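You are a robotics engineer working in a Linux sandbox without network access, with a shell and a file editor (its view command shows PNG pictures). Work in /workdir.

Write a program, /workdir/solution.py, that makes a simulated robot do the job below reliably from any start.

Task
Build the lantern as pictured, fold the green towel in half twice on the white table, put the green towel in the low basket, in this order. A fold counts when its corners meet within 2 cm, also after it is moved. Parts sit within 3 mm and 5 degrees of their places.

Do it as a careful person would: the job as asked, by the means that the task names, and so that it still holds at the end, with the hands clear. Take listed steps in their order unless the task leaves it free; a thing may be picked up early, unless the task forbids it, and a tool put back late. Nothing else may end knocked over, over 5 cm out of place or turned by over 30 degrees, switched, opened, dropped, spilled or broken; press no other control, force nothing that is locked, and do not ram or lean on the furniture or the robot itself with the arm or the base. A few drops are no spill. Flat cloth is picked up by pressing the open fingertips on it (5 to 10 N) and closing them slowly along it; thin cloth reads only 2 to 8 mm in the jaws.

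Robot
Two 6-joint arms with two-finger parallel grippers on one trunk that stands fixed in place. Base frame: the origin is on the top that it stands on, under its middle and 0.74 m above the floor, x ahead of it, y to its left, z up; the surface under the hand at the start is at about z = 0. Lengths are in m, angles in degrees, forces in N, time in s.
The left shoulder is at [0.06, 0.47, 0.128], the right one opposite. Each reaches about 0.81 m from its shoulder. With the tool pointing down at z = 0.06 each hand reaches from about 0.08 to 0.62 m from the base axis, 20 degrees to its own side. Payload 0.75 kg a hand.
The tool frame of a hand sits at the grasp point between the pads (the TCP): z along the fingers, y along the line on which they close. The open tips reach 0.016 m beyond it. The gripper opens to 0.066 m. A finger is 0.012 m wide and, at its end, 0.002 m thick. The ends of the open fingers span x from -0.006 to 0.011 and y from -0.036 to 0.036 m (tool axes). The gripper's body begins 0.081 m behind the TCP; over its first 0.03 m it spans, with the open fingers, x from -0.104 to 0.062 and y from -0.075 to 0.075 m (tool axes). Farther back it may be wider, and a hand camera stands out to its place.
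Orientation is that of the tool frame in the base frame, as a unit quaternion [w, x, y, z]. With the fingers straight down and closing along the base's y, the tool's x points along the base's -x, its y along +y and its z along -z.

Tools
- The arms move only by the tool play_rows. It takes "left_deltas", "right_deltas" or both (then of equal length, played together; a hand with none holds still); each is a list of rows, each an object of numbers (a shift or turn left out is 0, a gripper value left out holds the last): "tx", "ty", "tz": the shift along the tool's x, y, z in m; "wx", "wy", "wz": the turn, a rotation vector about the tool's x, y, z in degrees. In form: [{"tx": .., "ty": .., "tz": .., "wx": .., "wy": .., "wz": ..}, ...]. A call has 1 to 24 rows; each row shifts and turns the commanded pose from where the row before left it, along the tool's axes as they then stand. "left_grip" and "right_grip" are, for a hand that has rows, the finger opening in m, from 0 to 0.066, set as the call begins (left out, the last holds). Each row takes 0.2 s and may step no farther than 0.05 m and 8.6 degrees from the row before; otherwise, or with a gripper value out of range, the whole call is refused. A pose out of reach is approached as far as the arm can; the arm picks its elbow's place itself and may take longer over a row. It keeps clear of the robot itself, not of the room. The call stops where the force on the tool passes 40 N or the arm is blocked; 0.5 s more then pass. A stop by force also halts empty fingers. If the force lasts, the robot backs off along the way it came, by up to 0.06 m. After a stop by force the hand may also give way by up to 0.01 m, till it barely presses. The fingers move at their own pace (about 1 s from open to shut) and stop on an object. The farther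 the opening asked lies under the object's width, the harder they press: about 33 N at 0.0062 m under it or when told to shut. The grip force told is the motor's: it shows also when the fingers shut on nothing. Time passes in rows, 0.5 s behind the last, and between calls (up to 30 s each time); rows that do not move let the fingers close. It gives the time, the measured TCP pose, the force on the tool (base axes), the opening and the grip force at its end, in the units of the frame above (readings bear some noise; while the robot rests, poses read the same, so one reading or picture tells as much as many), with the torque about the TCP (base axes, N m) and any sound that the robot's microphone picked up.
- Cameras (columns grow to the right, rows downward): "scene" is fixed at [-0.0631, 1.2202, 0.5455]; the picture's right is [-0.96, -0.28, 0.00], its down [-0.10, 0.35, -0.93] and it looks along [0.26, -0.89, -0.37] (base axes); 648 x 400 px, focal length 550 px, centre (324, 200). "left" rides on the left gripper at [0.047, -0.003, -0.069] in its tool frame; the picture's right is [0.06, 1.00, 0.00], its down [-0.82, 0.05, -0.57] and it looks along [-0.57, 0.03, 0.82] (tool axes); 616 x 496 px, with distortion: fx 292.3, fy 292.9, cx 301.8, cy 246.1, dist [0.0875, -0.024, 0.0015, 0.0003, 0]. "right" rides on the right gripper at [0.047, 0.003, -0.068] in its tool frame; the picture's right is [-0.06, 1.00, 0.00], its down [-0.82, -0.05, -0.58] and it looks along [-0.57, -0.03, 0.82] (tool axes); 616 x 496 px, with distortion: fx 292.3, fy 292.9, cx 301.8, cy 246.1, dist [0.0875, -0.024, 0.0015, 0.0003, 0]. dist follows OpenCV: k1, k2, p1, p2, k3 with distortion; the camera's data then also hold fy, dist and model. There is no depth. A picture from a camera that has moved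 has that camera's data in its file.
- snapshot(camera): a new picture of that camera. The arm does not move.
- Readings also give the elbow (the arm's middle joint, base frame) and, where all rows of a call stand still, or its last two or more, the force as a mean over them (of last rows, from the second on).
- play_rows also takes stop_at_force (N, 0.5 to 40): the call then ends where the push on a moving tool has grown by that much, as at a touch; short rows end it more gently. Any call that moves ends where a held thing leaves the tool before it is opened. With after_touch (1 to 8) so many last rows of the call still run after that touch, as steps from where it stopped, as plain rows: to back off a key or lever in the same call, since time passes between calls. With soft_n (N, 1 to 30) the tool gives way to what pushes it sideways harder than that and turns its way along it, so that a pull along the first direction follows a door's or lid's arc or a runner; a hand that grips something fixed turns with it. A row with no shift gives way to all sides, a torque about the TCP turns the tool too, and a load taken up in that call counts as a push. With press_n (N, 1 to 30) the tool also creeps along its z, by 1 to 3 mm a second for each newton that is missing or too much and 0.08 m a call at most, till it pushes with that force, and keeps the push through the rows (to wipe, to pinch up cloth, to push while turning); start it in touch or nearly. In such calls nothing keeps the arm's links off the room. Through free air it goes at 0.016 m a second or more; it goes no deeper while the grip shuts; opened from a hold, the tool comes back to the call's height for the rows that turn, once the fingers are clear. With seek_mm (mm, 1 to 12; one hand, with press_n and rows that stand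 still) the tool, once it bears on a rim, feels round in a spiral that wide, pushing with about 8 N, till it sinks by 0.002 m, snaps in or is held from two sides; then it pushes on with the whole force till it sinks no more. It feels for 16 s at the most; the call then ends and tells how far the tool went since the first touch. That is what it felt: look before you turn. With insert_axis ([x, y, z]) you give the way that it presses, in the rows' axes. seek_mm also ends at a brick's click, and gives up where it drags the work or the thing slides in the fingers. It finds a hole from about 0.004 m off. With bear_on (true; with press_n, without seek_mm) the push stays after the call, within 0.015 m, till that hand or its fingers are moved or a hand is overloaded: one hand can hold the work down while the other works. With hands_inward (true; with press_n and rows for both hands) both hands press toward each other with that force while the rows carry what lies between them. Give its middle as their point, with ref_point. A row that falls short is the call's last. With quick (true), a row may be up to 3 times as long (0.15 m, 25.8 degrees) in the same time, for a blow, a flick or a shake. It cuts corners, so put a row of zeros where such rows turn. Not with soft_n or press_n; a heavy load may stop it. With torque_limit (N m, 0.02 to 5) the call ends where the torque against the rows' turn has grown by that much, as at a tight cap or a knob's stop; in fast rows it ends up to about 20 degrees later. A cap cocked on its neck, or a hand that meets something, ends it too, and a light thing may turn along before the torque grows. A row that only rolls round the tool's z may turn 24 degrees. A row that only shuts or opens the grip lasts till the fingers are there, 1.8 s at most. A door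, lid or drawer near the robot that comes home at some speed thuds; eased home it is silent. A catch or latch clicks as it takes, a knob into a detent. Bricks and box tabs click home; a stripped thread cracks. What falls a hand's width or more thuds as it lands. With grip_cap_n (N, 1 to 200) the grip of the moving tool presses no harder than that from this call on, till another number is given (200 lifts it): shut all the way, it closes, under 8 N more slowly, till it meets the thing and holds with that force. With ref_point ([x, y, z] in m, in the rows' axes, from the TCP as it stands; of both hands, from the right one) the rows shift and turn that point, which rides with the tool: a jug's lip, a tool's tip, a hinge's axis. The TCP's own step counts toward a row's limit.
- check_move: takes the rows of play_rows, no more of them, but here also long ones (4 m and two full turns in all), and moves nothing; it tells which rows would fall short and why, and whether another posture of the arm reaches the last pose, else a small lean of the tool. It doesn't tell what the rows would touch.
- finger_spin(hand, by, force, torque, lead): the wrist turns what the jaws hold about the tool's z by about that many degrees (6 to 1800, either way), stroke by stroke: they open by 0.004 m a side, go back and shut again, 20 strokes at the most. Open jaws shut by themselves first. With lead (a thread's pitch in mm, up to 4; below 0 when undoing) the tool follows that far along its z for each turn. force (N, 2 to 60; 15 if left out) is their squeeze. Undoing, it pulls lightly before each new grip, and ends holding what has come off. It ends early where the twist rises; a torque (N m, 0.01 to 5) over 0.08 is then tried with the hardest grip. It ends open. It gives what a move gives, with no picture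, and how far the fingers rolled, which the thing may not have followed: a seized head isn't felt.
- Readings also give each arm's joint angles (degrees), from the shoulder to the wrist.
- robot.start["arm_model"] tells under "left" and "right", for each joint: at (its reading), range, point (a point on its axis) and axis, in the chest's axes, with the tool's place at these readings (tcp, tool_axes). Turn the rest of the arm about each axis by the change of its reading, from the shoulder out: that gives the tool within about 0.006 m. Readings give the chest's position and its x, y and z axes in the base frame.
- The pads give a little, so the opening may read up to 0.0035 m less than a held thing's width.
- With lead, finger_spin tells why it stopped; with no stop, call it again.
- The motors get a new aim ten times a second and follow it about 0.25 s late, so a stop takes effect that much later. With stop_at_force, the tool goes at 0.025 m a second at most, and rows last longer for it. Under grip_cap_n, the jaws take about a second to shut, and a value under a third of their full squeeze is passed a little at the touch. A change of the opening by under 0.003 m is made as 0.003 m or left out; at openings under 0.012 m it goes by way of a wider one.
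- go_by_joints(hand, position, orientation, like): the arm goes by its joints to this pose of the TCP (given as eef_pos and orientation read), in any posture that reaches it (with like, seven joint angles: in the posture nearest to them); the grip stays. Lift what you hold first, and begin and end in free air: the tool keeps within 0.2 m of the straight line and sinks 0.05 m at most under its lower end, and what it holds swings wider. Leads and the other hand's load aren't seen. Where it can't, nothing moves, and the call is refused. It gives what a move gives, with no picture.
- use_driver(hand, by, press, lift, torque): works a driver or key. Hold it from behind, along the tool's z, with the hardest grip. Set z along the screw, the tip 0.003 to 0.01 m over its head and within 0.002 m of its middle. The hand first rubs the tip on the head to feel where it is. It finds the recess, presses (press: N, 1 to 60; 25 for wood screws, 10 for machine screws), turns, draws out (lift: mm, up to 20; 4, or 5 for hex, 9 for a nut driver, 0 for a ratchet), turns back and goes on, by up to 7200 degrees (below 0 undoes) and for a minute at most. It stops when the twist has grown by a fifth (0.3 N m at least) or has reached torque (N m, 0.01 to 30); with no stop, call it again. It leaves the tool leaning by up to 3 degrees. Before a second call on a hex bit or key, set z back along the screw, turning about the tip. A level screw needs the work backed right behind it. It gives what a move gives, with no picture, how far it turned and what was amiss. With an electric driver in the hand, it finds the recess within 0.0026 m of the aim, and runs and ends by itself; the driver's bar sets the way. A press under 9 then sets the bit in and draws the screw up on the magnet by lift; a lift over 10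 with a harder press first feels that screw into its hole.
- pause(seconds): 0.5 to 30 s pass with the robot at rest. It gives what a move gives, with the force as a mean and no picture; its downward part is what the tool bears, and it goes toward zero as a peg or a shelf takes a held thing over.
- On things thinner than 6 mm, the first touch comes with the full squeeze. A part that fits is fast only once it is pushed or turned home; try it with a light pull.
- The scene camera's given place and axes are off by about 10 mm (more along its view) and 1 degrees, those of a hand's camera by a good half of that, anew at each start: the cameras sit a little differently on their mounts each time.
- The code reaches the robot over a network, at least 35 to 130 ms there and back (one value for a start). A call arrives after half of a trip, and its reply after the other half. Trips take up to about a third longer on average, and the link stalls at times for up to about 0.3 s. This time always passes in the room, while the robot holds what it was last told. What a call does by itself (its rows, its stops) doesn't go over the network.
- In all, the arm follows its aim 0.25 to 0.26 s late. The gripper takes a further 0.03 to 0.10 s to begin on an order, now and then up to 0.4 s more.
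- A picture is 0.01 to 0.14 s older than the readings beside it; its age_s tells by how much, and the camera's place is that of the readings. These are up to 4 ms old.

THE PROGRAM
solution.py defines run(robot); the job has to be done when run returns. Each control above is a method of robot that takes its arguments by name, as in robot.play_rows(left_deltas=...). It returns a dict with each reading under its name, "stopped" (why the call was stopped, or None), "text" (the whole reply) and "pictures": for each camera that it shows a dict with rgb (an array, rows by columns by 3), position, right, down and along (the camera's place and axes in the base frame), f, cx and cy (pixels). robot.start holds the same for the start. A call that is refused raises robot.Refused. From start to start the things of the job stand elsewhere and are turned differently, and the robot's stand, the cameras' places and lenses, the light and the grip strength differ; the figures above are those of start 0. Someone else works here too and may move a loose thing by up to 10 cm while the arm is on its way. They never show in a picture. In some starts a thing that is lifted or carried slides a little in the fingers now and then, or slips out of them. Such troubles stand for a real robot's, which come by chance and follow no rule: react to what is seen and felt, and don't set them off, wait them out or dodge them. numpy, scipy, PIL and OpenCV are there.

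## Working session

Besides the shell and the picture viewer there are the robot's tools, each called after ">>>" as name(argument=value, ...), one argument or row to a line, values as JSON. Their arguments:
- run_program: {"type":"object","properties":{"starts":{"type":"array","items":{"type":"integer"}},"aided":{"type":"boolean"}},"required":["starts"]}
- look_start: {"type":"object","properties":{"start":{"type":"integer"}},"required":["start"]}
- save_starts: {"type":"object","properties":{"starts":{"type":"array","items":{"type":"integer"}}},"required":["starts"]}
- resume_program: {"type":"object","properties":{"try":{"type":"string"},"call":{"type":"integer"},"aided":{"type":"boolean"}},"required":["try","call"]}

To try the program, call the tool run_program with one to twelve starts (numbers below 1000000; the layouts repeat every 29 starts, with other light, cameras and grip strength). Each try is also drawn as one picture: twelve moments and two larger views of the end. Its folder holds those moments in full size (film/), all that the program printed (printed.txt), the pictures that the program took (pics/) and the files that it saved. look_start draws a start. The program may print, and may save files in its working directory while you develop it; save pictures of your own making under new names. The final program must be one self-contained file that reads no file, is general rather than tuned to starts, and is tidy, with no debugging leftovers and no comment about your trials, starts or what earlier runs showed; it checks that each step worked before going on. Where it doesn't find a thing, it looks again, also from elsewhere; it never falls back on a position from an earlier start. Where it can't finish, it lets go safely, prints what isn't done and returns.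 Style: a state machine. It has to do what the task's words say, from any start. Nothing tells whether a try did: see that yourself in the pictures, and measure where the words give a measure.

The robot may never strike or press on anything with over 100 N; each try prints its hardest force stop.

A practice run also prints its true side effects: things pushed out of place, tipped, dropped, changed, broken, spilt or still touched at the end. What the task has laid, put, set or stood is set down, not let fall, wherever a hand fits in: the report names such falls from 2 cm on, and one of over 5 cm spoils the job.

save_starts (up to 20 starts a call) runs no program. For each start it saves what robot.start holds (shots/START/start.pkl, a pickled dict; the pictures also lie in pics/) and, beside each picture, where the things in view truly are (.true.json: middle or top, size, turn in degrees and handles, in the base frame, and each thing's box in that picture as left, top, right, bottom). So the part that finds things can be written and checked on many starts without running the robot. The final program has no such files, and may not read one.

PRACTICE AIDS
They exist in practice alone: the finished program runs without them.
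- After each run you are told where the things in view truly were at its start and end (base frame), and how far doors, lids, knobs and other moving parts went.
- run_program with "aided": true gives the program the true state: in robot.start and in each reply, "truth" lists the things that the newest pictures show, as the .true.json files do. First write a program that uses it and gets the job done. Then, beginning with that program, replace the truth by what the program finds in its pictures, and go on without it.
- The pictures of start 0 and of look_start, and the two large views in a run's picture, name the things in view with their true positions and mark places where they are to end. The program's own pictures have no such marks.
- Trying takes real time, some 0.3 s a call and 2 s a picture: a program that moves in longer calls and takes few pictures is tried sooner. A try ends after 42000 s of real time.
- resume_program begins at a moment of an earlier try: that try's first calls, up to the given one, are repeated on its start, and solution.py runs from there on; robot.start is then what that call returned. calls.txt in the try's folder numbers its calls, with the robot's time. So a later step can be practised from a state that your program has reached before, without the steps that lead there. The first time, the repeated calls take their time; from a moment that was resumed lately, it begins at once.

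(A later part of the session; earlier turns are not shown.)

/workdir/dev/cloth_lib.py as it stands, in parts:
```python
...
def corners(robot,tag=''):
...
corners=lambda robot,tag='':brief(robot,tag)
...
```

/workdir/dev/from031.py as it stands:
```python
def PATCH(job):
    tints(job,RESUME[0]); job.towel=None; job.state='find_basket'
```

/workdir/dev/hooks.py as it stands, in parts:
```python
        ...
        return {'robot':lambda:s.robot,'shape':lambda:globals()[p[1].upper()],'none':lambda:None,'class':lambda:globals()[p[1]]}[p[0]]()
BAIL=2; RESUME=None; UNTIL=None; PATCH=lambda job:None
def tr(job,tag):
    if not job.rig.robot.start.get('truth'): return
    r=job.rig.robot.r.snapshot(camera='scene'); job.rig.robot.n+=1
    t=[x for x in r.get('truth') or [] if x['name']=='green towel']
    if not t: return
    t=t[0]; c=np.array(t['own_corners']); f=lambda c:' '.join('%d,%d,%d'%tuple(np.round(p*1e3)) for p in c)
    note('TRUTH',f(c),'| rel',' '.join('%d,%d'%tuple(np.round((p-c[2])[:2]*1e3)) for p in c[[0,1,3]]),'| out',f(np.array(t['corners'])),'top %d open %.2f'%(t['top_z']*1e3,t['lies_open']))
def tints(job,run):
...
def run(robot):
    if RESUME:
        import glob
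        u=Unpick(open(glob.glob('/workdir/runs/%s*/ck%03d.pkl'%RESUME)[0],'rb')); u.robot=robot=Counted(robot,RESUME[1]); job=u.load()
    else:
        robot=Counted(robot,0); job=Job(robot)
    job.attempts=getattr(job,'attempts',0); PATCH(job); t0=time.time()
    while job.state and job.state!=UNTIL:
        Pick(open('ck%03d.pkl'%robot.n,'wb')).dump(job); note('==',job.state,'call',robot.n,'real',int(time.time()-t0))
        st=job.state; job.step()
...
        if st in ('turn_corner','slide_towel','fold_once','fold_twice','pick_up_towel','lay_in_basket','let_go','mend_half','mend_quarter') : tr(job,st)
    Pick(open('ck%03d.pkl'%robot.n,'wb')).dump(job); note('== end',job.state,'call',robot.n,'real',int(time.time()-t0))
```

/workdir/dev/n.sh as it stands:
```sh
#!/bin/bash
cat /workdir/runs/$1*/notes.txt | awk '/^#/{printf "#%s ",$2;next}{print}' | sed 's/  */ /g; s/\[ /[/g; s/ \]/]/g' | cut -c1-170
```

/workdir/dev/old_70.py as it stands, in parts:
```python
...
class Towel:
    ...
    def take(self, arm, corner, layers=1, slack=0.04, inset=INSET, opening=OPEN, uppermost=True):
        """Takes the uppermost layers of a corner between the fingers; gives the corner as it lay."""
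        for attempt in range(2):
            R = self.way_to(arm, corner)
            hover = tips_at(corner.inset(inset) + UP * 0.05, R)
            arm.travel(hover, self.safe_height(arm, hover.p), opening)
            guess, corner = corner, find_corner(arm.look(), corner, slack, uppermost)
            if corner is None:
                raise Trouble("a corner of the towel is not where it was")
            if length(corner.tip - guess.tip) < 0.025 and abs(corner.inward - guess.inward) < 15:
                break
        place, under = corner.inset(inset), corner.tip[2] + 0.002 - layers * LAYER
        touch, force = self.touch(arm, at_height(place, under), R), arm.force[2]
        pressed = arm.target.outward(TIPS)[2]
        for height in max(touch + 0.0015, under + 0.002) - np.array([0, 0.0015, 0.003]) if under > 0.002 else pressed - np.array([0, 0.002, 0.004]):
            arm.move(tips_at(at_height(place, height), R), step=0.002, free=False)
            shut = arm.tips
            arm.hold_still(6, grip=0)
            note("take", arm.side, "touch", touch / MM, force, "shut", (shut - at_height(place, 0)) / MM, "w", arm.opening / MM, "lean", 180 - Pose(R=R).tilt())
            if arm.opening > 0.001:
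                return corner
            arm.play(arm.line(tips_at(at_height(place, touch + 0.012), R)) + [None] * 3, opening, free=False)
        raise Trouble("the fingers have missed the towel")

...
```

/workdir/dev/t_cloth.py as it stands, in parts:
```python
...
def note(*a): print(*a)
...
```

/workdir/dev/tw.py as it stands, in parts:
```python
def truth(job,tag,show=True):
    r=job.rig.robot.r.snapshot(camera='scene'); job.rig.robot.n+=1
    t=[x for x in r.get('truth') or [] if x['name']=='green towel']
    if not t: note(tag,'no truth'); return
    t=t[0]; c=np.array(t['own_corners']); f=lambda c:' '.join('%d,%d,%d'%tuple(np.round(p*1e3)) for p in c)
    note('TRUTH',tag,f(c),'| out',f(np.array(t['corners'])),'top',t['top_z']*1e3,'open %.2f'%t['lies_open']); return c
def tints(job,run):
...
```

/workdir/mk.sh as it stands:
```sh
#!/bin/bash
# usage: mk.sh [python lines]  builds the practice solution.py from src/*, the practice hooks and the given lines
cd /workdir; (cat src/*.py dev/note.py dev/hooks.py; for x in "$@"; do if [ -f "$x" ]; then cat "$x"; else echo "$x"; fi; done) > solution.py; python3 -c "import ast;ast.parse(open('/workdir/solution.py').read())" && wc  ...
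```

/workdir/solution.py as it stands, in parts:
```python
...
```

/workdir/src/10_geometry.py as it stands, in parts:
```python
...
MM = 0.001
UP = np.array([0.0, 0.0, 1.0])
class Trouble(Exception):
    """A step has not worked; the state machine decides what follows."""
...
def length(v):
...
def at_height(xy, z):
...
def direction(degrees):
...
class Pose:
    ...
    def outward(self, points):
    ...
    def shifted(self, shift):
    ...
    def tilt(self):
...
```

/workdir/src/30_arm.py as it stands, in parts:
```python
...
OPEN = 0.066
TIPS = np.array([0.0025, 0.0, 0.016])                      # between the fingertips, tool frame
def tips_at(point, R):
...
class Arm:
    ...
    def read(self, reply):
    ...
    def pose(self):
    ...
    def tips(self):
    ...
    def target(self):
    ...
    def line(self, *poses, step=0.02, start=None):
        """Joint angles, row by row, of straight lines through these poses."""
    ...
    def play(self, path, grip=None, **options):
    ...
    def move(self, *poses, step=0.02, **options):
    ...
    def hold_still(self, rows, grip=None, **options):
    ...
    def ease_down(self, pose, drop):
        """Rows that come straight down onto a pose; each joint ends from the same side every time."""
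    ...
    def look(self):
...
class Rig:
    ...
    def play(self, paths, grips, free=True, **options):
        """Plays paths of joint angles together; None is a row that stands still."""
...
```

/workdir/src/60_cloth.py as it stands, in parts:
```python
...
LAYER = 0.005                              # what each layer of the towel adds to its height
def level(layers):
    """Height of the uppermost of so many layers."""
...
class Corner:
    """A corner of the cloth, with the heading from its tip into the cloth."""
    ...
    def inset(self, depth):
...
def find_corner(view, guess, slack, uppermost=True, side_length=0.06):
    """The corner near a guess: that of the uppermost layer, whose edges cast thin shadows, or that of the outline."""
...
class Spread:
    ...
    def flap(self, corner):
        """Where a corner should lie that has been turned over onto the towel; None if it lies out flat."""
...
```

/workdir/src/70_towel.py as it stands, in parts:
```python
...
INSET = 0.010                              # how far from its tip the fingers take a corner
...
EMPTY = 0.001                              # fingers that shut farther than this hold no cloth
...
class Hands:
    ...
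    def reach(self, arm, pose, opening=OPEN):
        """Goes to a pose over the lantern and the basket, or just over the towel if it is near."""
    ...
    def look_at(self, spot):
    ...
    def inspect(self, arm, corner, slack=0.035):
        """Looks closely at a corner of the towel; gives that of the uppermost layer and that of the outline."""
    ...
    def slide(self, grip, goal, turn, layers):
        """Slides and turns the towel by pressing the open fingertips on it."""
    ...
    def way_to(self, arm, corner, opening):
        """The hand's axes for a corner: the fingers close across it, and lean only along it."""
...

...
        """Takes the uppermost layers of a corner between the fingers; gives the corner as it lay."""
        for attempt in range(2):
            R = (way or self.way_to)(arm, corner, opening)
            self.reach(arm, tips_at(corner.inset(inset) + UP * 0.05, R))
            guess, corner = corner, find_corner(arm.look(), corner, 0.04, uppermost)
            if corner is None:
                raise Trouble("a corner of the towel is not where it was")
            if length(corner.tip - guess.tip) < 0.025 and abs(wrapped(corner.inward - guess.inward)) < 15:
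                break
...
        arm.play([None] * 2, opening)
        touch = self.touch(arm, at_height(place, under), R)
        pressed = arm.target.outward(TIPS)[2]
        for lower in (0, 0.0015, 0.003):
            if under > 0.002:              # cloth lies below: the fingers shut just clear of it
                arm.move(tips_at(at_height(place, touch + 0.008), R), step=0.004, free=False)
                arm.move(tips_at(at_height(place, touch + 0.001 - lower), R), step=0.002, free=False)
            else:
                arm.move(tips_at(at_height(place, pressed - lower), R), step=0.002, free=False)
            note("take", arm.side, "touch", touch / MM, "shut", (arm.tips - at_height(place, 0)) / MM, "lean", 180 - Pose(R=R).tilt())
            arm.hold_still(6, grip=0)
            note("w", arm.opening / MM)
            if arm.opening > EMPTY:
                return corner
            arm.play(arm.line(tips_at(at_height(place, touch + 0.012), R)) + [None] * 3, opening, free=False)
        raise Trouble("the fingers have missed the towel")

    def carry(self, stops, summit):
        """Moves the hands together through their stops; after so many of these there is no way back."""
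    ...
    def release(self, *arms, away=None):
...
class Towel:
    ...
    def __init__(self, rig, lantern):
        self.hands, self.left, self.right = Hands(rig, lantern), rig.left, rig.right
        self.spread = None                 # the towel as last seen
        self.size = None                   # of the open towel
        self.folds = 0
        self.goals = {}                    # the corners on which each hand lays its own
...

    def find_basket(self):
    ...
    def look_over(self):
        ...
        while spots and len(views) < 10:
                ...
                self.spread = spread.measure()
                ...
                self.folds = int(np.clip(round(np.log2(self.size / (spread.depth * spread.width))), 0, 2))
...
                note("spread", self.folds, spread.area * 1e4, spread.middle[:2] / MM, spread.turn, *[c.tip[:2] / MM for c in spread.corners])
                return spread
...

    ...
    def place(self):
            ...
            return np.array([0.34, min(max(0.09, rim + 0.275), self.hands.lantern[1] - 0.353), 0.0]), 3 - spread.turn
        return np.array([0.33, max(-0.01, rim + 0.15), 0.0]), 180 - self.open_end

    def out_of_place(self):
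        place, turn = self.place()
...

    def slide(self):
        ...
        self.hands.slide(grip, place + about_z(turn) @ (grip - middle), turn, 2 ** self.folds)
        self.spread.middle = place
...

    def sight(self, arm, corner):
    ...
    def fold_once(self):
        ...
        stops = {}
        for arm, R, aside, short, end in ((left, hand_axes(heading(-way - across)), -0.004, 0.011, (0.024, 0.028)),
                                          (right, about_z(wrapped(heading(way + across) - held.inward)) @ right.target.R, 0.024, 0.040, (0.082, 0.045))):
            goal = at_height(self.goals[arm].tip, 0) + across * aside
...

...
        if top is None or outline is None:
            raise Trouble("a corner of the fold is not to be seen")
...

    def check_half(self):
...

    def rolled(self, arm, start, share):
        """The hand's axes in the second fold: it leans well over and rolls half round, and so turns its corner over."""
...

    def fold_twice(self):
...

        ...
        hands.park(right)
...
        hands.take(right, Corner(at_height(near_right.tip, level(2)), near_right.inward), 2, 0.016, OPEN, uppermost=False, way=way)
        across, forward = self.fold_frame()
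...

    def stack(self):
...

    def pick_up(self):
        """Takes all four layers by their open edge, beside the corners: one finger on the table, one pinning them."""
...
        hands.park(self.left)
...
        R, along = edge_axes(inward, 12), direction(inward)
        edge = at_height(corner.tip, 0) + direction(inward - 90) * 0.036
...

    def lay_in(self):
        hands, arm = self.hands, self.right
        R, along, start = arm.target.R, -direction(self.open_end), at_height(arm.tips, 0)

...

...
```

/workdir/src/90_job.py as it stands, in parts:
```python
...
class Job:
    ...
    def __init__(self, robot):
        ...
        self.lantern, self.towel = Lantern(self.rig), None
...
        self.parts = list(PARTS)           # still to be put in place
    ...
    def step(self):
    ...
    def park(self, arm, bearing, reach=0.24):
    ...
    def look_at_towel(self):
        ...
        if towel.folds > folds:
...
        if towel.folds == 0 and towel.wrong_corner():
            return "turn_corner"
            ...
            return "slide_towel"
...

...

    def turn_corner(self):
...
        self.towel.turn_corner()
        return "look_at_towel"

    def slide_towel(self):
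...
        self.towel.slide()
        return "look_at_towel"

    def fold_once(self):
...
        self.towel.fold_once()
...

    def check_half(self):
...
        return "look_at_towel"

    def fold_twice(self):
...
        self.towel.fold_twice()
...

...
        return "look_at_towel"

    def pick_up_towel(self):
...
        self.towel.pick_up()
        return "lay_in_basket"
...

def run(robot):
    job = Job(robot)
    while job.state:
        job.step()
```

```bash
cd /workdir; python3 - <<'E'
import re
s=open('src/70_towel.py').read()
def rep(a,b,n=1):
    global s
    assert s.count(a)>=1,a
    s=s.replace(a,b,n)
rep('''def take(self, arm, corner, layers=1, inset=INSET, opening=0.05, uppermost=True, way=None):''','''def take(self, arm, corner, layers=1, inset=INSET, opening=0.05, uppermost=True, way=None, offset=0.0):''')
rep('''place, under = corner.inset(inset), corner''','''place, under = corner.inset(inset) + offset, corner''')
rep('''touch + 0.0025 - lower''','''touch + 0.001 - lower''')
rep('''        self.goals = {}                    # the corners on which each hand lays its own
''','''        self.goals = {}                    # the corners on which each hand lays its own
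        self.misfits = {}                  # how far these lie from their goals after the first fold
        self.open_end = 90.0               # where the short open side of the twice folded towel faces
''')
rep('''                note("spread"''','''                if self.folds == 2:
                    lengthwise = spread.turn + (0 if spread.depth > spread.width else 90)
                    self.open_end += (lengthwise - self.open_end + 90) % 180 - 90
                note("spread"''')
rep('''(90 if spread.width > spread.depth else 0) - spread.turn
''','''180 - self.open_end
''')
rep('''        return length(place - self.spread.middle) > (0.015, 0.02, 0.03)[self.folds] or abs(turn) > (6, 6, 12)[self.folds]
''','''        return length(place - self.spread.middle) > (0.015, 0.02, 0.04)[self.folds] or abs(turn) > (6, 6, 35)[self.folds]
''')
rep('''        self.spread.middle = place
''','''        self.spread.middle = place
        self.open_end += turn / 2 if self.folds == 2 else 0
''')
rep('''0.019, 0.029, (0.075, 0.045))''','''0.024, 0.040, (0.082, 0.045))''')
rep('''-0.007, 0.007, (0.020, 0.028))''','''-0.004, 0.011, (0.024, 0.028))''')
a=s.index('    def misfit('); b=s.index('    def rolled(')
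s=s[:a]+'''    def misfit(self, arm, goal, layers):
        """How far the uppermost corner lies from the lowest, which is taken to lie where it lay if it doesn't show."""
        top, outline = self.hands.inspect(arm, Corner(at_height(goal.tip, level(layers)), goal.inward))
        if top is None or outline is None:
            raise Trouble("a corner of the fold is not to be seen")
        note("misfit", arm.side, (top.tip - outline.tip)[:2] / MM, (top.tip - goal.tip)[:2] / MM)
        return at_height(top.tip - goal.tip, 0)

    def check_half(self):
        self.hands.park(self.right)
        self.misfits = {arm: self.misfit(self.left, goal, 2) for arm, goal in self.goals.items()}

'''+s[b:]
rep('''        hands.take(left, Corner(at_height(near_left.tip, level(2)), near_left.inward), 2, 0.013, OPEN, way=way)
''','''        under, inward = -self.misfits[right], direction(near_left.inward)
        offset = under / 2 + inward * abs(under @ inward) / 2
        hands.take(left, Corner(at_height(near_left.tip, level(2)), near_left.inward), 2, 0.012, OPEN, way=way, offset=offset)
''')
rep('''        hands, arm, corner = self.hands, self.right, self.spread.corners[3]
        hands.park(self.left)
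        inward = self.spread.turn
''','''        hands, arm, corner = self.hands, self.right, self.stack()
        hands.park(self.left)
        inward = self.open_end - 180
''')
rep('''    def pick_up(self):''','''    def stack(self):
        """The corner of the twice folded towel in which its four corners meet."""
        return max(self.spread.corners, key=lambda corner: corner.tip @ direction(self.open_end - 45))

    def pick_up(self):''')
rep('''direction(self.spread.turn), at_height(arm.tips, 0)''','''-direction(self.open_end), at_height(arm.tips, 0)''')
open('src/70_towel.py','w').write(s)
s=open('src/90_job.py').read()
a=s.index('        return ("fold_once", "check_half"'); b=s.index('\n\ndef run(')
s=s[:a]+'''        return ("fold_once", "fold_twice", "pick_up_towel")[towel.folds]

    def attempt(self):
        self.attempts += 1
        if self.attempts > self.PATIENCE:
            self.setbacks = self.PATIENCE
            raise Trouble("the towel does not do as it should")

    def turn_corner(self):
        self.attempt()
        self.towel.turn_corner()
        return "look_at_towel"

    def slide_towel(self):
        self.attempt()
        self.towel.slide()
        return "look_at_towel"

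    def fold_once(self):
        self.attempt()
        self.towel.fold_once()
        return "check_half"

    def check_half(self):
        self.towel.check_half()
        return "look_at_towel"

    def fold_twice(self):
        self.attempt()
        self.towel.fold_twice()
        return "check_quarter"

    def check_quarter(self):
        self.towel.hands.park(self.rig.right)
        self.towel.misfit(self.rig.left, self.towel.goals[self.rig.left], 4)
        return "look_at_towel"

    def pick_up_towel(self):
        self.attempt()
        self.towel.pick_up()
        return "lay_in_basket"

    def lay_in_basket(self):
        self.towel.lay_in()
        return "check_basket"

    def check_basket(self):
        self.towel.hands.look_at(self.towel.hands.basket.middle - [0.08, 0, 0])
        return None

    def let_go(self):
        self.towel.hands.let_go()
        return "look_at_towel"
'''+s[b:]
rep('''            self.setbacks = 0
        if towel.folds == 0''','''            self.setbacks = self.attempts = 0
        if towel.folds == 0''')
rep('''self.state, self.setbacks = "survey", 0''','''self.state, self.setbacks, self.attempts = "survey", 0, 0''')
open('src/90_job.py','w').write(s)
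s=open('dev/hooks.py').read()
rep('''f(c),'| out',''','''f(c),'| rel',' '.join('%d,%d'%tuple(np.round((p-c[2])[:2]*1e3)) for p in c[[0,1,3]]),'| out',''')
rep('''    PATCH(job); t0''','''    job.attempts=getattr(job,'attempts',0); PATCH(job); t0''')
rep('''        st=job.state; job.step()
''','''        st=job.state; job.step()
        if job.towel and job.setbacks>=BAIL: break
''')
rep('RESUME=None;','BAIL=2; RESUME=None;')
open('dev/hooks.py','w').write(s)
E
cat > dev/t.sh <<'E'
#!/bin/bash
# short log of the towel stage of a run
/workdir/dev/n.sh $1 | sed -n '/== find_basket\|== look_at_towel\|== fold\|== pick_up\|== check_half\|== slide_t\|== turn_c\|== mend\|== lay_in\|== check_q\|== check_b/,$p' | sed 's/^\(#[0-9]* \)*//' | grep -E "${2:-TRUTH|==|take|^w|carried|room|misfit|slid|TROUBLE|STOPPED|pressed|shut}" | sed 's/ | out.*//' | head -${3:-60}
E
chmod +x dev/t.sh; ./mk.sh "RESUME=('031_start104',151)" dev/from031.py
```

```text
2019 solution.py
```

>>> resume_program(
  try="031_start104",
  call=151,
  aided=true,
)

```text
start 104: the program ran to its end; ended at 398 s after 84 calls; force stops 0; side effects: none; picture: runs/065_start104/film.png
truly, at the start (base frame, m): lantern foot middle [0.127, 0.131, 0.015], turned -65.0 degrees; lantern cup middle [0.387, 0.302, 0.007], turned -59.0 degrees; lantern tealight middle [0.173, 0.39, 0.009], turned 112.0 degrees; lantern glass middle [0.5, 0.312, 0.035], turned -112.0 degrees; lantern band middle [0.266, 0.301, 0.008], turned 157.0 degrees; lantern crown middle [0.335, 0.166, 0.013], turned 155.0 degrees; green towel middle [0.381, -0.114, 0.004], its own corners [[0.229, -0.336, 0.003], [0.38, -0.224, 0.008], [0.519, 0.117, 0.003], [0.418, -0.058, 0.008]], 81% lying open; white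 table top [0.35, -0.1, 0.0], turned -90.0 degrees; low basket top [0.369, -0.461, 0.004], turned -90.0 degrees; leaflet middle [0.643, -0.122, 0.133], turned -83.0 degrees; laundry powder box middle [0.7, 0.25, 0.118], turned -90.0 degrees; low basket middle [0.369, -0.461, 0.034], turned -90.0 degrees; parts bin middle [0.65, 0.46, 0.063], turned -90.0 degrees
truly, at the end (base frame, m): lantern foot middle [0.324, 0.411, 0.015], turned 2.0 degrees; lantern glass middle [0.324, 0.411, 0.059], turned -74.0 degrees; lantern band middle [0.325, 0.411, 0.032], turned -146.0 degrees; lantern crown middle [0.324, 0.411, 0.1], turned -170.0 degrees; green towel middle [0.338, 0.024, 0.008], its own corners [[0.245, -0.227, 0.003], [0.351, -0.069, 0.008], [0.478, 0.135, 0.004], [0.234, 0.175, 0.006]], 70% lying open; white table top [0.35, -0.1, 0.0], turned -90.0 degrees; low basket top [0.369, -0.461, 0.004], turned -90.0 degrees; low basket middle [0.369, -0.461, 0.034], turned -90.0 degrees; laundry powder box middle [0.7, 0.25, 0.118], turned -90.0 degrees; parts bin middle [0.65, 0.46, 0.063], turned -90.0 degrees; parts bin middle [0.395, -0.66, 0.063], turned -90.0 degrees; leaflet middle [0.643, -0.122, 0.133], turned -83.0 degrees
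turn_corner: a corner of the towel is not where it was
turn_corner: a corner of the towel is not where it was
```

```bash
cd /workdir; dev/n.sh 065 | head -90 | cut -c1-150; ls runs/065*/v0*.pkl | wc -l
```

```text
== find_basket call 151 real 0
#0 basket [356. -462. 0.] -1.5 [-0. 69.4 69.7 80.4]
#1 #2 basket [356. -462. 0.] 0.5 [71.2 74.7 78.2 90.2]
== look_at_towel call 158 real 9
#3 #4 #5 #6 spread 0 1060.0 [370.1 -115.6] 1.0 [221.9 -340.1] [516. -331.] [512. 114.2] [230.3 94.5]
== turn_corner call 168 real 19
way left 0.0 180 0 15
#7 corner [411.2 -65.8] 183.2 93.2 0.88 0.87
take left touch 2.6 shut [-0.4 1.1 3.] lean 15.0
w 4.3
room 128.0
carried [-0.6 0.1 -1.] 3.9
TRUTH 288,-276,3 345,-93,8 452,43,3 223,92,8 | rel -164,-319 -107,-136 -229,49 | out 288,-276,3 416,-181,3 414,105,3 223,92,8 top 49 open 0.57
== look_at_towel call 183 real 57
#8 #9 #10 #11 spread 1 732.8 [325.6 -37.4] 4.9 [220.4 -239.4] [422.3 -181.9] [457.5 165.3] [202.3 106.4]
== slide_towel call 195 real 72
slid left 0 [347.1 95.9 0.] [18.9 88.4 0.] -1.9 [-2.3 -6.3 5.9] [4.2 -7. 3.6]
TRUTH 245,-227,3 351,-69,8 478,135,4 234,175,6 | rel -233,-362 -127,-204 -244,40 | out 245,-227,3 410,-162,14 454,163,3 234,175,6 top 45 open 0.70
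== look_at_towel call 204 real 95
#12 #13 #14 #15 spread 0 889.9 [331.9 3.7] 16.5 [238.4 -232.5] [513.4 -127.4] [377.1 222.8] [198.8 152.1]
== turn_corner call 215 real 108
way left 0.0 0 0 0
#16 corner [298.9 161.4] -107.0 -209.0 0.83 0.14
TROUBLE a corner of the towel is not where it was
TRUTH 245,-227,3 351,-69,8 478,135,4 234,175,6 | rel -233,-362 -127,-204 -244,40 | out 245,-227,3 410,-162,14 454,163,3 234,175,6 top 45 open 0.70
== let_go call 220 real 114
TRUTH 245,-227,3 351,-69,8 478,135,4 234,175,6 | rel -233,-362 -127,-204 -244,40 | out 245,-227,3 410,-162,14 454,163,3 234,175,6 top 45 open 0.70
== look_at_towel call 221 real 115
#17 #18 #19 #20 spread 0 903.3 [333.6 8.6] 17.4 [238.4 -232.5] [516.6 -127.2] [380.3 247.4] [199.2 147.]
== turn_corner call 232 real 130
way left 0.0 0 0 0
#21 corner [331.4 196.6] 124.5 34.5 0.21 0.47
TROUBLE a corner of the towel is not where it was
== end let_go call 235 real 135
22
```

```bash
cd /workdir; sed -n '/def touch/,/def carry/p' dev/old_70.py | cut -c1-190; for r in 036 037 038 039 040 041 042 043 044 045 046 047 048 049; do dev/n.sh $r 2>/dev/null| grep -E "take " | sed "s/^\(#[0-9]* \)*/$r /" | cut -c1-90; done
```

```text
    def touch(self, arm, point, R):
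        """Lowers the fingertips till they rest on something near this point; gives their height."""
        arm.move(tips_at(point + UP * 0.02, R), step=0.012)
        for depth in np.arange(0.0, 0.016, 0.003):
            arm.move(tips_at(point - UP * depth, R), step=0.004, free=False)
            if arm.tips[2] > point[2] - depth + 0.0015:
                return arm.tips[2]
        raise Trouble("the fingers find no hold on the table")

    def drag(self, grip, across, shift, layers):
        """Slides the towel by pressing the open fingertips on it, side by side along the heading `across`."""
        arm = self.nearer_arm(grip + shift / 2)
        self.park(self.other(arm))
        yaw = min((across + 90, across - 90), key=lambda angle: abs(wrapped(angle - arm.bearing(grip))))
        for lean in range(0, 46, 2):
            R = hand_axes(yaw, lean)
            if all(arm.reaches(pose) and arm.needs(pose)[2] > 36 for pose in
                   (tips_at(grip + way + UP * z, R) for way in (0, shift) for z in (0.0, 0.06))):
                break
        arm.travel(tips_at(at_height(grip, 0.05), R), 0.15, OPEN)
        height = self.touch(arm, at_height(grip, layers * LAYER), R) - 0.003
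        arm.move(tips_at(at_height(grip, height), R), tips_at(at_height(grip + shift, height), R), step=0.008, free=False)
        note("dragged", arm.side, lean, (arm.tips - grip - shift) / MM, arm.force)
        arm.move(arm.target.shifted(UP * 0.05), step=0.01)

    def take(self, arm, corner, layers=1, slack=0.04, inset=INSET, opening=OPEN, uppermost=True):
        """Takes the uppermost layers of a corner between the fingers; gives the corner as it lay."""
        for attempt in range(2):
            R = self.way_to(arm, corner)
            hover = tips_at(corner.inset(inset) + UP * 0.05, R)
            arm.travel(hover, self.safe_height(arm, hover.p), opening)
            guess, corner = corner, find_corner(arm.look(), corner, slack, uppermost)
            if corner is None:
                raise Trouble("a corner of the towel is not where it was")
            if length(corner.tip - guess.tip) < 0.025 and abs(corner.inward - guess.inward) < 15:
                break
        place, under = corner.inset(inset), corner.tip[2] + 0.002 - layers * LAYER
        touch, force = self.touch(arm, at_height(place, under), R), arm.force[2]
        pressed = arm.target.outward(TIPS)[2]
        for height in max(touch + 0.0015, under + 0.002) - np.array([0, 0.0015, 0.003]) if under > 0.002 else pressed - np.array([0, 0.002, 0.004]):
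            arm.move(tips_at(at_height(place, height), R), step=0.002, free=False)
            shut = arm.tips
            arm.hold_still(6, grip=0)
            note("take", arm.side, "touch", touch / MM, force, "shut", (shut - at_height(place, 0)) / MM, "w", arm.opening / MM, "lean", 180 - Pose(R=R).tilt())
            if arm.opening > 0.001:
                return corner
            arm.play(arm.line(tips_at(at_height(place, touch + 0.012), R)) + [None] * 3, opening, free=False)
        raise Trouble("the fingers have missed the towel")

    def release(self, *arms, opening=OPEN):
        self.rig.play({arm: [None] * 4 for arm in arms}, {arm: opening for arm in arms}, free=False)
        self.rig.play({arm: track(arm, [(arm.target.outward(TIPS) + UP * 0.05, arm.target.R)], [4]) for arm in arms}, {})

    def inspect(self, arm, corner, slack):
        """Looks at a corner of the fold from outside: the uppermost layer's corner, and that of the outline."""
        pose = self.camera_over(arm, corner.tip, corner.inward, 0.15, lean=14)
        arm.travel(pose, self.safe_height(arm, pose.p), OPEN)
        view = arm.look()
        lowest = Corner(at_height(corner.tip, level(1)), corner.inward)
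        return find_corner(view, corner, slack), find_corner(view, lowest, slack, uppermost=False)

    def carry(self, stops, counts):
036 take left touch 4.6 5.0 shut [-0.1 -0.7 6.3] w 4.3 lean 14.0
037 take left touch 6.6 5.4 shut [-0.6 -1.7 7.1] w 2.6 lean 38.0
037 take right touch 5.8 11.0 shut [2. 2. 7.4] w 0.0 lean 0.0
037 take right touch 5.8 11.0 shut [2.9 3.8 6.9] w 0.0 lean 0.0
039 take left touch 6.8 5.8 shut [-0.2 -2.2 10.] w 3.6 lean 38.0
039 take right touch 5.1 8.6 shut [3.3 3.7 4.7] w 3.6 lean 0.0
040 take left touch 2.8 12.2 shut [-0. -1.8 5.1] w 4.3 lean 0.0
040 take left touch 2.5 7.6 shut [1.9 1. 3.4] w 7.9 lean 0.0
040 take left touch 3.0 14.5 shut [0.2 -1. 4.4] w 4.3 lean 0.0
042 take right touch 2.5 9.8 shut [0.8 -0.9 5.2] w 3.3 lean 0.0
042 take right touch 2.5 7.0 shut [1.2 0.5 5.3] w 3.6 lean 0.0
042 take right touch 2.5 7.1 shut [1.9 -0.1 5.1] w 4.3 lean 0.0
042 take right touch 2.4 8.0 shut [1.9 -0.5 7.] w 3.0 lean 0.0
042 take right touch 2.5 7.1 shut [0.6 0.3 5.4] w 4.0 lean 0.0
043 take left touch 7.9 2.7 shut [-1.2 -0.7 11.] w 2.6 lean 12.0
043 take right touch 4.0 5.6 shut [-1.4 1.1 8.1] w 2.0 lean 0.0
043 take right touch 4.0 5.6 shut [-1.2 -0.4 5.4] w 7.3 lean 0.0
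044 take left touch 7.8 3.5 shut [-0.4 -0.8 9.9] w 2.6 lean 12.0
044 take right touch 4.4 4.8 shut [-0.1 1.5 10.4] w 3.3 lean 0.0
044 take left touch -0.6 10.4 shut [-2.1 -0.7 3.7] w 4.6 lean 0.0
044 take right touch 1.0 7.0 shut [-0.4 1.2 6.3] w 3.3 lean 6.0
045 take left touch -0.5 11.3 shut [-2. -0.5 4.4] w 3.6 lean 0.0
045 take right touch 1.0 9.0 shut [0.3 1.4 6.8] w 2.3 lean 6.0
045 take left touch -0.7 9.5 shut [-0.6 0.4 6.] w 2.0 lean 0.0
045 take right touch 3.8 6.4 shut [1.8 0.2 12.4] w 3.3 lean 3.0
046 take left touch -0.4 10.2 shut [0.7 -0.9 -0.5] w 6.9 lean 0.0
046 take right touch 0.2 6.6 shut [-0.3 1.3 0.2] w 6.6 lean 15.0
047 take left touch -0.2 10.5 shut [-0.2 -0. -0.1] w 3.6 lean 0.0
047 take right touch 1.3 16.7 shut [0.1 1.1 1.3] w 2.3 lean 12.0
048 take left touch 1.7 12.7 shut [-0.7 -0.8 1.7] w 3.6 lean 20.0
048 take right touch 2.9 17.2 shut [-0.6 0.1 2.9] w 4.0 lean 28.0
049 take left touch 7.9 2.8 shut [-0.4 -0.8 10.1] w 2.6 lean 12.0
049 take right touch 4.6 4.9 shut [-1.6 2.3 6.5] w 2.0 lean 0.0
```

```bash
cd /workdir; python3 dev/v.py 065 3 0.7 4 7 9
```

```text
(no output)
```

View /workdir/out/m.png

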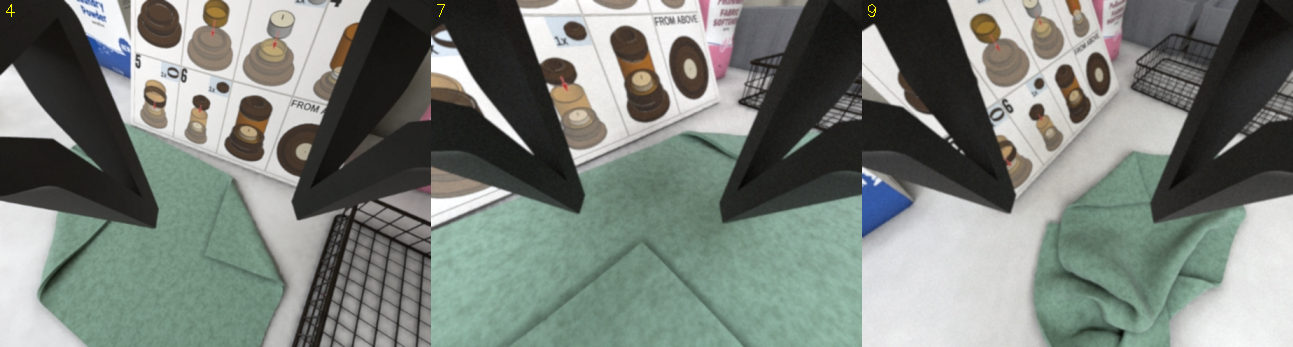

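```bash
cd /workdir; python3 - <<'E'
s=open('src/70_towel.py').read()
a=s.index('        place, under = corner.inset(inset) + offset'); b=s.index('    def carry(')
s=s[:a]+'''        place, under = corner.inset(inset) + offset, corner.tip[2] + 0.002 - layers * LAYER
        arm.play([None] * 2, opening)
        touch = self.touch(arm, at_height(place, under), R)
        heights = arm.target.outward(TIPS)[2] - np.array([0, 0.002])
        if under > 0.002:                  # cloth lies below: the fingers shut lower and lower, till they just catch the corner
            arm.move(tips_at(at_height(place, touch + 0.012), R), step=0.004, free=False)
            heights = touch + np.arange(0.006, -0.002, -0.0013)
        for height in heights:
            arm.play(([None] * 3 if arm.opening < 0.02 else []) + arm.line(tips_at(at_height(place, height), R), step=0.002), opening, free=False)
            arm.hold_still(5, grip=0)
            note("take", arm.side, "touch", touch / MM, "shut", (arm.tips - at_height(place, 0)) / MM, "lean", 180 - Pose(R=R).tilt(), "w", arm.opening / MM)
            if arm.opening > EMPTY:
                if under > 0.002:
                    arm.move(tips_at(at_height(place, 0.04) + direction(corner.inward) * 0.008, R), step=0.01, free=False)
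                    arm.look()
                return corner
        raise Trouble("the fingers have missed the towel")

'''+s[b:]
s=s.replace('inset=INSET, opening=0.05, uppermost','inset=INSET, opening=0.045, uppermost')
open('src/70_towel.py','w').write(s)
E
./mk.sh "RESUME=('065_start104',168)"
```

```text
2017 solution.py
```

>>> resume_program(
  try="065_start104",
  call=168,
  aided=true,
)

```text
start 104: the program ran to its end; ended at 713 s after 229 calls; force stops 0; side effects: none; picture: runs/066_start104/film.png
truly, at the start (base frame, m): lantern foot middle [0.127, 0.131, 0.015], turned -65.0 degrees; lantern cup middle [0.387, 0.302, 0.007], turned -59.0 degrees; lantern tealight middle [0.173, 0.39, 0.009], turned 112.0 degrees; lantern glass middle [0.5, 0.312, 0.035], turned -112.0 degrees; lantern band middle [0.266, 0.301, 0.008], turned 157.0 degrees; lantern crown middle [0.335, 0.166, 0.013], turned 155.0 degrees; green towel middle [0.381, -0.114, 0.004], its own corners [[0.229, -0.336, 0.003], [0.38, -0.224, 0.008], [0.519, 0.117, 0.003], [0.418, -0.058, 0.008]], 81% lying open; white table top [0.35, -0.1, 0.0], turned -90.0 degrees; low basket top [0.369, -0.461, 0.004], turned -90.0 degrees; leaflet middle [0.643, -0.122, 0.133], turned -83.0 degrees; laundry powder box middle [0.7, 0.25, 0.118], turned -90.0 degrees; low basket middle [0.369, -0.461, 0.034], turned -90.0 degrees; parts bin middle [0.65, 0.46, 0.063], turned -90.0 degrees
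truly, at the end (base frame, m): lantern foot middle [0.324, 0.411, 0.015], turned 2.0 degrees; lantern glass middle [0.324, 0.411, 0.059], turned -74.0 degrees; lantern band middle [0.325, 0.411, 0.032], turned -146.0 degrees; lantern crown middle [0.324, 0.411, 0.1], turned -170.0 degrees; green towel middle [0.345, -0.46, 0.021], its own corners [[0.366, -0.483, 0.031], [0.229, -0.41, 0.013], [0.216, -0.413, 0.007], [0.226, -0.409, 0.018]], 27% lying open; white table top [0.35, -0.1, 0.0], turned -90.0 degrees; low basket top [0.369, -0.461, 0.004], turned -90.0 degrees; low basket middle [0.369, -0.461, 0.034], turned -90.0 degrees; parts bin middle [0.395, -0.66, 0.063], turned -90.0 degrees; lid middle [0.7, -0.45, 0.249], turned -90.0 degrees
fold_once: the fingers have missed the towel
```

```bash
cd /workdir; dev/t.sh 066
```

```text
== turn_corner call 168 real 0
way left 0.0 180 0 15
take left touch 2.3 shut [-0.1 1.8 4.] lean 15.0 w 3.9
room 128.0
carried [-0.7 1.6 -1.1] 3.9
TRUTH 229,-336,3 380,-222,8 518,114,3 224,114,6 | rel -289,-450 -138,-336 -294,0
== look_at_towel call 185 real 36
== slide_towel call 196 real 50
slid left 0 [304.7 70.6 0.] [-34.7 98.2 0.] 0.0 [2.1 -3.4 3.5] [3.6 -6.4 3.6]
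TRUTH 190,-243,3 342,-132,8 486,205,3 191,211,6 | rel -296,-448 -144,-337 -295,6
== look_at_towel call 205 real 70
== fold_once call 216 real 83
way left 0.0 0 0 30
take left touch 4.1 shut [-1.9 -1.2 8.3] lean 30.0 w 0.0
take left touch 4.1 shut [0.3 -0.3 5.9] lean 30.0 w 0.0
take left touch 4.1 shut [1.6 0.3 5.3] lean 30.0 w 0.0
take left touch 4.1 shut [1.1 -0.7 4.4] lean 30.0 w 0.0
take left touch 4.1 shut [-1.3 -1.1 4.1] lean 30.0 w 0.0
take left touch 4.1 shut [-1.6 -2.1 4.] lean 30.0 w 0.0
take left touch 4.1 shut [-1.1 -2.2 3.8] lean 30.0 w 0.0
TROUBLE the fingers have missed the towel
TRUTH 217,-246,3 357,-114,8 485,205,3 191,208,6 | rel -268,-451 -128,-319 -294,3
== let_go call 245 real 174
TRUTH 207,-248,3 365,-105,8 485,205,3 191,208,6 | rel -278,-453 -120,-310 -294,3
== look_at_towel call 248 real 181
== fold_once call 260 real 195
way left 0.0 0 0 27
way left 0.0 0 0 27
take left touch 6.8 shut [-0.6 0.6 10.5] lean 27.0 w 0.0
take left touch 6.8 shut [-2. 1.8 6.4] lean 27.0 w 2.3
way right 0.0 0 0 12
take right touch 0.9 shut [-2.1 2.9 0.8] lean 12.0 w 7.0
room 28.9 70.5
carried [0.1 -0.4 -3.8] [4. -1.9 0.9] 2.0 6.6
TRUTH 205,206,14 483,194,9 481,210,3 187,203,5 | rel -276,-4 2,-16 -294,-7
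== check_half call 294 real 284
misfit left [18. 2.] [15. -1.]
misfit left [-2. -18.] [-4. -14.]
== look_at_towel call 302 real 296
== slide_towel call 310 real 306
slid right 0 [341.7 12.1 0.] [3.9 -35.1 0.] 1.8 [-0.3 2.9 7.8] [6.1 10.9 2.2]
TRUTH 206,171,14 482,165,9 480,181,3 188,168,5 | rel -274,-10 2,-16 -292,-13
== look_at_towel call 319 real 329
== fold_twice call 326 real 337
take left touch 2.7 shut [5.2 3.4 2.3] lean 32.0 w 3.1
take right touch 3.4 shut [-3. 2.6 3.1] lean 36.0 w 3.5
room 20.8 -2.3
carried [-3.2 -2.1 -0.2] [-4.2 2.3 -0.1] 2.3 3.1
TRUTH 397,41,14 488,165,9 485,181,3 496,164,15 | rel -88,-140 3,-16 11,-17
== check_quarter call 353 real 431
misfit left [9. -17.] [15. -16.]
== look_at_towel call 358 real 440
== slide_towel call 362 real 445
slid left 0 [422.9 46. 0.] [-92.9 -56. 0.] 88.2 [4.4 2.2 20.] [-0.2 0. 0.9]
TRUTH 348,-28,14 239,79,9 223,78,3 242,86,15 | rel 125,-106 16,1 19,8
== look_at_towel call 369 real 479
== pick_up_towel call 376 real 487
pressed -2.9 [0.8 -0.1 1.2] [-1.3 -0.5 9.3]
shut [7. 1.3 2.] [-0.4 -1.8 10.6] 12.5
room 115.7
```

```bash
cd /workdir; dev/n.sh 066 | sed -n '/== fold_once call 216/,/== check_half/p' | cut -c1-140 | grep -v "^take"; dev/t.sh 066 "TRUTH|==|carried|STOP" 90 | tail -9
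```

```text
== fold_once call 216 real 83
#10 corner [188. 203.2] 361.0 268.0 0.66 0.59
corner [188. 206.2] 361.0 268.0 0.99 0.99
#11 corner [480.2 197.1] 271.5 178.5 0.85 0.66
corner [483.2 199.1] 271.5 178.5 0.99 1.00
way left 0.0 0 0 30
#12 corner [335.4 -134.7] 10.9 -79.1 0.83 0.86
TROUBLE the fingers have missed the towel
TRUTH 217,-246,3 357,-114,8 485,205,3 191,208,6 | rel -268,-451 -128,-319 -294,3 | out 191,208,6 217,-246,3 404,-198,3 485,205,3 top 24 open
== let_go call 245 real 174
TRUTH 207,-248,3 365,-105,8 485,205,3 191,208,6 | rel -278,-453 -120,-310 -294,3 | out 191,208,6 207,-248,3 454,-146,7 485,205,3 top 24 open
== look_at_towel call 248 real 181
#13 #14 #15 #16 spread 0 1222.3 [340.9 -15.1] 1.5 [202. -252.3] [489.3 -220.2] [482.2 200.1] [189.9 212.1]
== fold_once call 260 real 195
#17 corner [187.9 199.1] 362.5 269.5 0.64 0.58
corner [187.9 202.1] 362.5 269.5 0.99 0.98
#18 corner [479.2 197.1] 272.0 179.0 0.80 0.64
corner [482.2 199.1] 272.0 179.0 0.99 1.00
way left 0.0 0 0 27
#19 corner [360.1 -110.1] -4.3 -88.3 0.85 0.77
way left 0.0 0 0 27
#20 corner [360.1 -110.1] -4.3 -91.3 0.84 0.87
#21 way right 0.0 0 0 12
#22 corner [200. -250.3] 454.0 367.0 0.60 0.77
room 28.9 70.5
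carried [0.1 -0.4 -3.8] [4. -1.9 0.9] 2.0 6.6
TRUTH 205,206,14 483,194,9 481,210,3 187,203,5 | rel -276,-4 2,-16 -294,-7 | out 187,203,5 198,-16,19 495,-18,3 481,210,3 top 21 open 0.53
== check_half call 294 real 284
== pick_up_towel call 376 real 487
carried [-3.2 -0.7 14.9] 8.6
TRUTH 329,-16,14 262,65,108 266,68,83 267,74,120 | rel 63,-84 -4,-3 1,6
== lay_in_basket call 385 real 528
carried [-4.7 -2.3 10.7] 8.2
carried [-5. 1.2 13.2] 8.2
TRUTH 366,-483,31 229,-410,13 216,-413,7 226,-409,18 | rel 150,-70 13,3 10,4
== check_basket call 394 real 626
== end None call 397 real 630
```

```bash
cd /workdir; grep -n "ease_down" -B8 -A12 src/50_lantern.py | sed -n '1,90p'; pip list 2>/dev/null | grep -i -E "mujoco|numba|torch|jax|cffi|cython"; which gcc g++ cc
```

```text
215-            ray = found.pose.p - found.view.camera.p
216-            place = found.pose.p + ray * (np.clip(found.pose.p[2], level - 0.002, level + 0.004) - found.pose.p[2]) / ray[2]
217-            hover = self.gripping(shape, place + over + back, yaw, self.lean)
218-            note("pick", shape.name, yaw, self.lean, place / MM, found)
219-            for attempt in range(6):
220-                miss = (hover.outward(TIPS) - arm.tips) @ about_z(yaw)
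221-                if length(miss) < 0.002 and abs(miss[1]) < max(0.0005, (self.opening_for(shape) - GRIP[shape][2]) / 5):
222-                    break
223:                arm.play(arm.ease_down(hover, 0.005))
224-                if slack > 0.01:
225-                    break
226-        self.places[shape] = place
227-        grip = self.gripping(shape, place, yaw, self.lean)
228-        arm.move(grip.shifted(back), grip.shifted(-1.4 * back), step=0.003, free=False)
229-        for attempt in range(3):
230-            high = arm.tips[2] - grip.outward(TIPS)[2]
231-            if abs(high) < 0.001:
232-                break
233-            if high > 0.005:
234-                raise Trouble(f"a finger has come down on the {shape.name}")
235-            arm.move(arm.target.shifted(-UP * high), step=0.001, free=False)
--
355-        top = max(SEAT[other] + other.height for other in self.stack())
356-        nudge = np.zeros(3)
357-
358-        def height():
359-            return (arm.pose * self.held).p[2] - axis[2]
360-
361-        for attempt in range(12):
362-            R = self.upright(yaw)
363:            arm.play(arm.ease_down(self.holding_at(axis + nudge + UP * max(top, MOUTH[shape] + 0.004), R), 0.005))
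364-            view = arm.look()
365-            self.measure_held(shape, view)
366-            nudge = 0.5 * nudge - 0.6 * at_height((arm.pose * self.held).p - axis, 0)
367-            measured = self.measure_seat(shape, view, 0.003)
368-            axis = axis if measured is None else measured
369-            aim = axis + nudge + direction(137.5 * attempt) * 0.0008 * np.sqrt(max(0, attempt - 1))
370:            arm.play(arm.ease_down(self.holding_at(aim + UP * (MOUTH[shape] - 0.005), R), 0.010), free=False)
371-            note("peck", ((arm.pose * self.held).p - axis - UP * MOUTH[shape]) / MM, arm.force)
372-            if height() > MOUTH[shape] - 0.002:
373-                continue
374-            for depth in (0.004, 0.007):
375-                arm.move(self.holding_at(aim + UP * (SEAT[shape] - depth), R), step=0.003, free=False)
376-                note("down", ((arm.pose * self.held).p - axis - UP * SEAT[shape]) / MM, arm.force, arm.opening / MM)
377-                if height() > SEAT[shape] - depth + 0.0015:
378-                    break
379-            else:
380-                self.foot_lost = True
381-                raise Trouble(f"the {shape.name} meets no seat")
382-            if not self.is_holding():which: no gcc in (/usr/local/sbin:/usr/local/bin:/usr/sbin:/usr/bin:/sbin:/bin)
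which: no g++ in (/usr/local/sbin:/usr/local/bin:/usr/sbin:/usr/bin:/sbin:/bin)
which: no cc in (/usr/local/sbin:/usr/local/bin:/usr/sbin:/usr/bin:/sbin:/bin)
```

```bash
cd /workdir; cat > dev/x1.py <<'E'
def settle(arm,pose,opening=None):
    for attempt in range(5):
        arm.play(arm.ease_down(pose,0.005),opening)
        if length(arm.tips-pose.outward(TIPS))<0.0012: break
    return attempt
def sink(arm,height):
    for attempt in range(3):
        high=arm.tips[2]-height
        if high<0.0004: break
        arm.move(arm.target.shifted(-UP*high),step=0.0015,free=False)
def profile(arm,place,R,top=0.012,lagmax=0.003):
    out=[]
    for z in np.arange(top,-0.012,-0.0015):
        arm.move(tips_at(at_height(place,z),R),step=0.002,free=False); out.append((z,arm.tips[2]-z,arm.force[2]))
        if arm.tips[2]-z>lagmax: break
    note('prof',*['%.1f:%+.1f(%.0f)'%(z/MM,l/MM,f) for z,l,f in out])
    return next(z+l for z,l,f in out if l>out[0][1]+0.001)
def trial(job,arm,corner,inset,opening,overs,surface=None):
    H=job.towel.hands
    for over in overs:
        R=H.way_to(arm,corner,opening)
        H.reach(arm,tips_at(corner.inset(inset)+UP*0.05,R))
        corner=find_corner(arm.look(),corner,0.04) or corner
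        place=corner.inset(inset)
        n=settle(arm,tips_at(at_height(place,0.016),R),opening)
        if surface is None:
            surface=profile(arm,place,R); settle(arm,tips_at(at_height(place,0.016),R))
        arm.move(tips_at(at_height(place,surface+over+0.001),R),step=0.002,free=False); sink(arm,surface+over)
        at=arm.tips-at_height(place,surface); arm.hold_still(5,grip=0)
        note('take',arm.side,n,'inset',inset/MM,'surface',surface/MM,'at',at/MM,'w',arm.opening/MM)
        if arm.opening>EMPTY:
            arm.move(tips_at(at_height(place,0.045)+direction(corner.inward)*0.01,R),step=0.01,free=False); arm.look(); note('w',arm.opening/MM); tr(job,'')
            arm.move(tips_at(at_height(place,0.014),R),step=0.01,free=False)
        H.release(arm)
    tr(job,'')
def PATCH(job):
    T=job.towel; H=T.hands; S=T.spread; job.state=None
    H.park(T.right); trial(job,T.left,S.flap(S.corners[3]),0.018,0.058,[0.005,0.0035,0.002,0.001,0.0])
    H.park(T.left); trial(job,T.right,S.flap(S.corners[1]),0.018,0.058,[0.005,0.0035,0.002,0.001,0.0])
E
./mk.sh "RESUME=('065_start104',168)" dev/x1.py
```

```text
2056 solution.py
```

>>> resume_program(
  try="065_start104",
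  call=168,
  aided=true,
)

```text
start 104: the program ran to its end; ended at 520 s after 158 calls; force stops 0; side effects: fresh towel is still touched; picture: runs/067_start104/film.png
truly, at the start (base frame, m): lantern foot middle [0.127, 0.131, 0.015], turned -65.0 degrees; lantern cup middle [0.387, 0.302, 0.007], turned -59.0 degrees; lantern tealight middle [0.173, 0.39, 0.009], turned 112.0 degrees; lantern glass middle [0.5, 0.312, 0.035], turned -112.0 degrees; lantern band middle [0.266, 0.301, 0.008], turned 157.0 degrees; lantern crown middle [0.335, 0.166, 0.013], turned 155.0 degrees; green towel middle [0.381, -0.114, 0.004], its own corners [[0.229, -0.336, 0.003], [0.38, -0.224, 0.008], [0.519, 0.117, 0.003], [0.418, -0.058, 0.008]], 81% lying open; white table top [0.35, -0.1, 0.0], turned -90.0 degrees; low basket top [0.369, -0.461, 0.004], turned -90.0 degrees; leaflet middle [0.643, -0.122, 0.133], turned -83.0 degrees; laundry powder box middle [0.7, 0.25, 0.118], turned -90.0 degrees; low basket middle [0.369, -0.461, 0.034], turned -90.0 degrees; parts bin middle [0.65, 0.46, 0.063], turned -90.0 degrees
truly, at the end (base frame, m): lantern foot middle [0.324, 0.411, 0.015], turned 2.0 degrees; lantern glass middle [0.324, 0.411, 0.059], turned -74.0 degrees; lantern band middle [0.325, 0.411, 0.032], turned -146.0 degrees; lantern crown middle [0.324, 0.411, 0.1], turned -170.0 degrees; green towel middle [0.394, -0.142, 0.011], its own corners [[0.388, -0.325, 0.003], [0.378, -0.213, 0.056], [0.525, 0.046, 0.003], [0.408, -0.108, 0.033]], 57% lying open; white table top [0.35, -0.1, 0.0], turned -90.0 degrees; low basket top [0.369, -0.461, 0.004], turned -90.0 degrees; leaflet middle [0.643, -0.122, 0.133], turned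 -83.0 degrees; low basket middle [0.369, -0.461, 0.034], turned -90.0 degrees; fabric softener middle [0.7, -0.45, 0.132], turned -90.0 degrees; lid middle [0.7, -0.45, 0.249], turned -90.0 degrees
```

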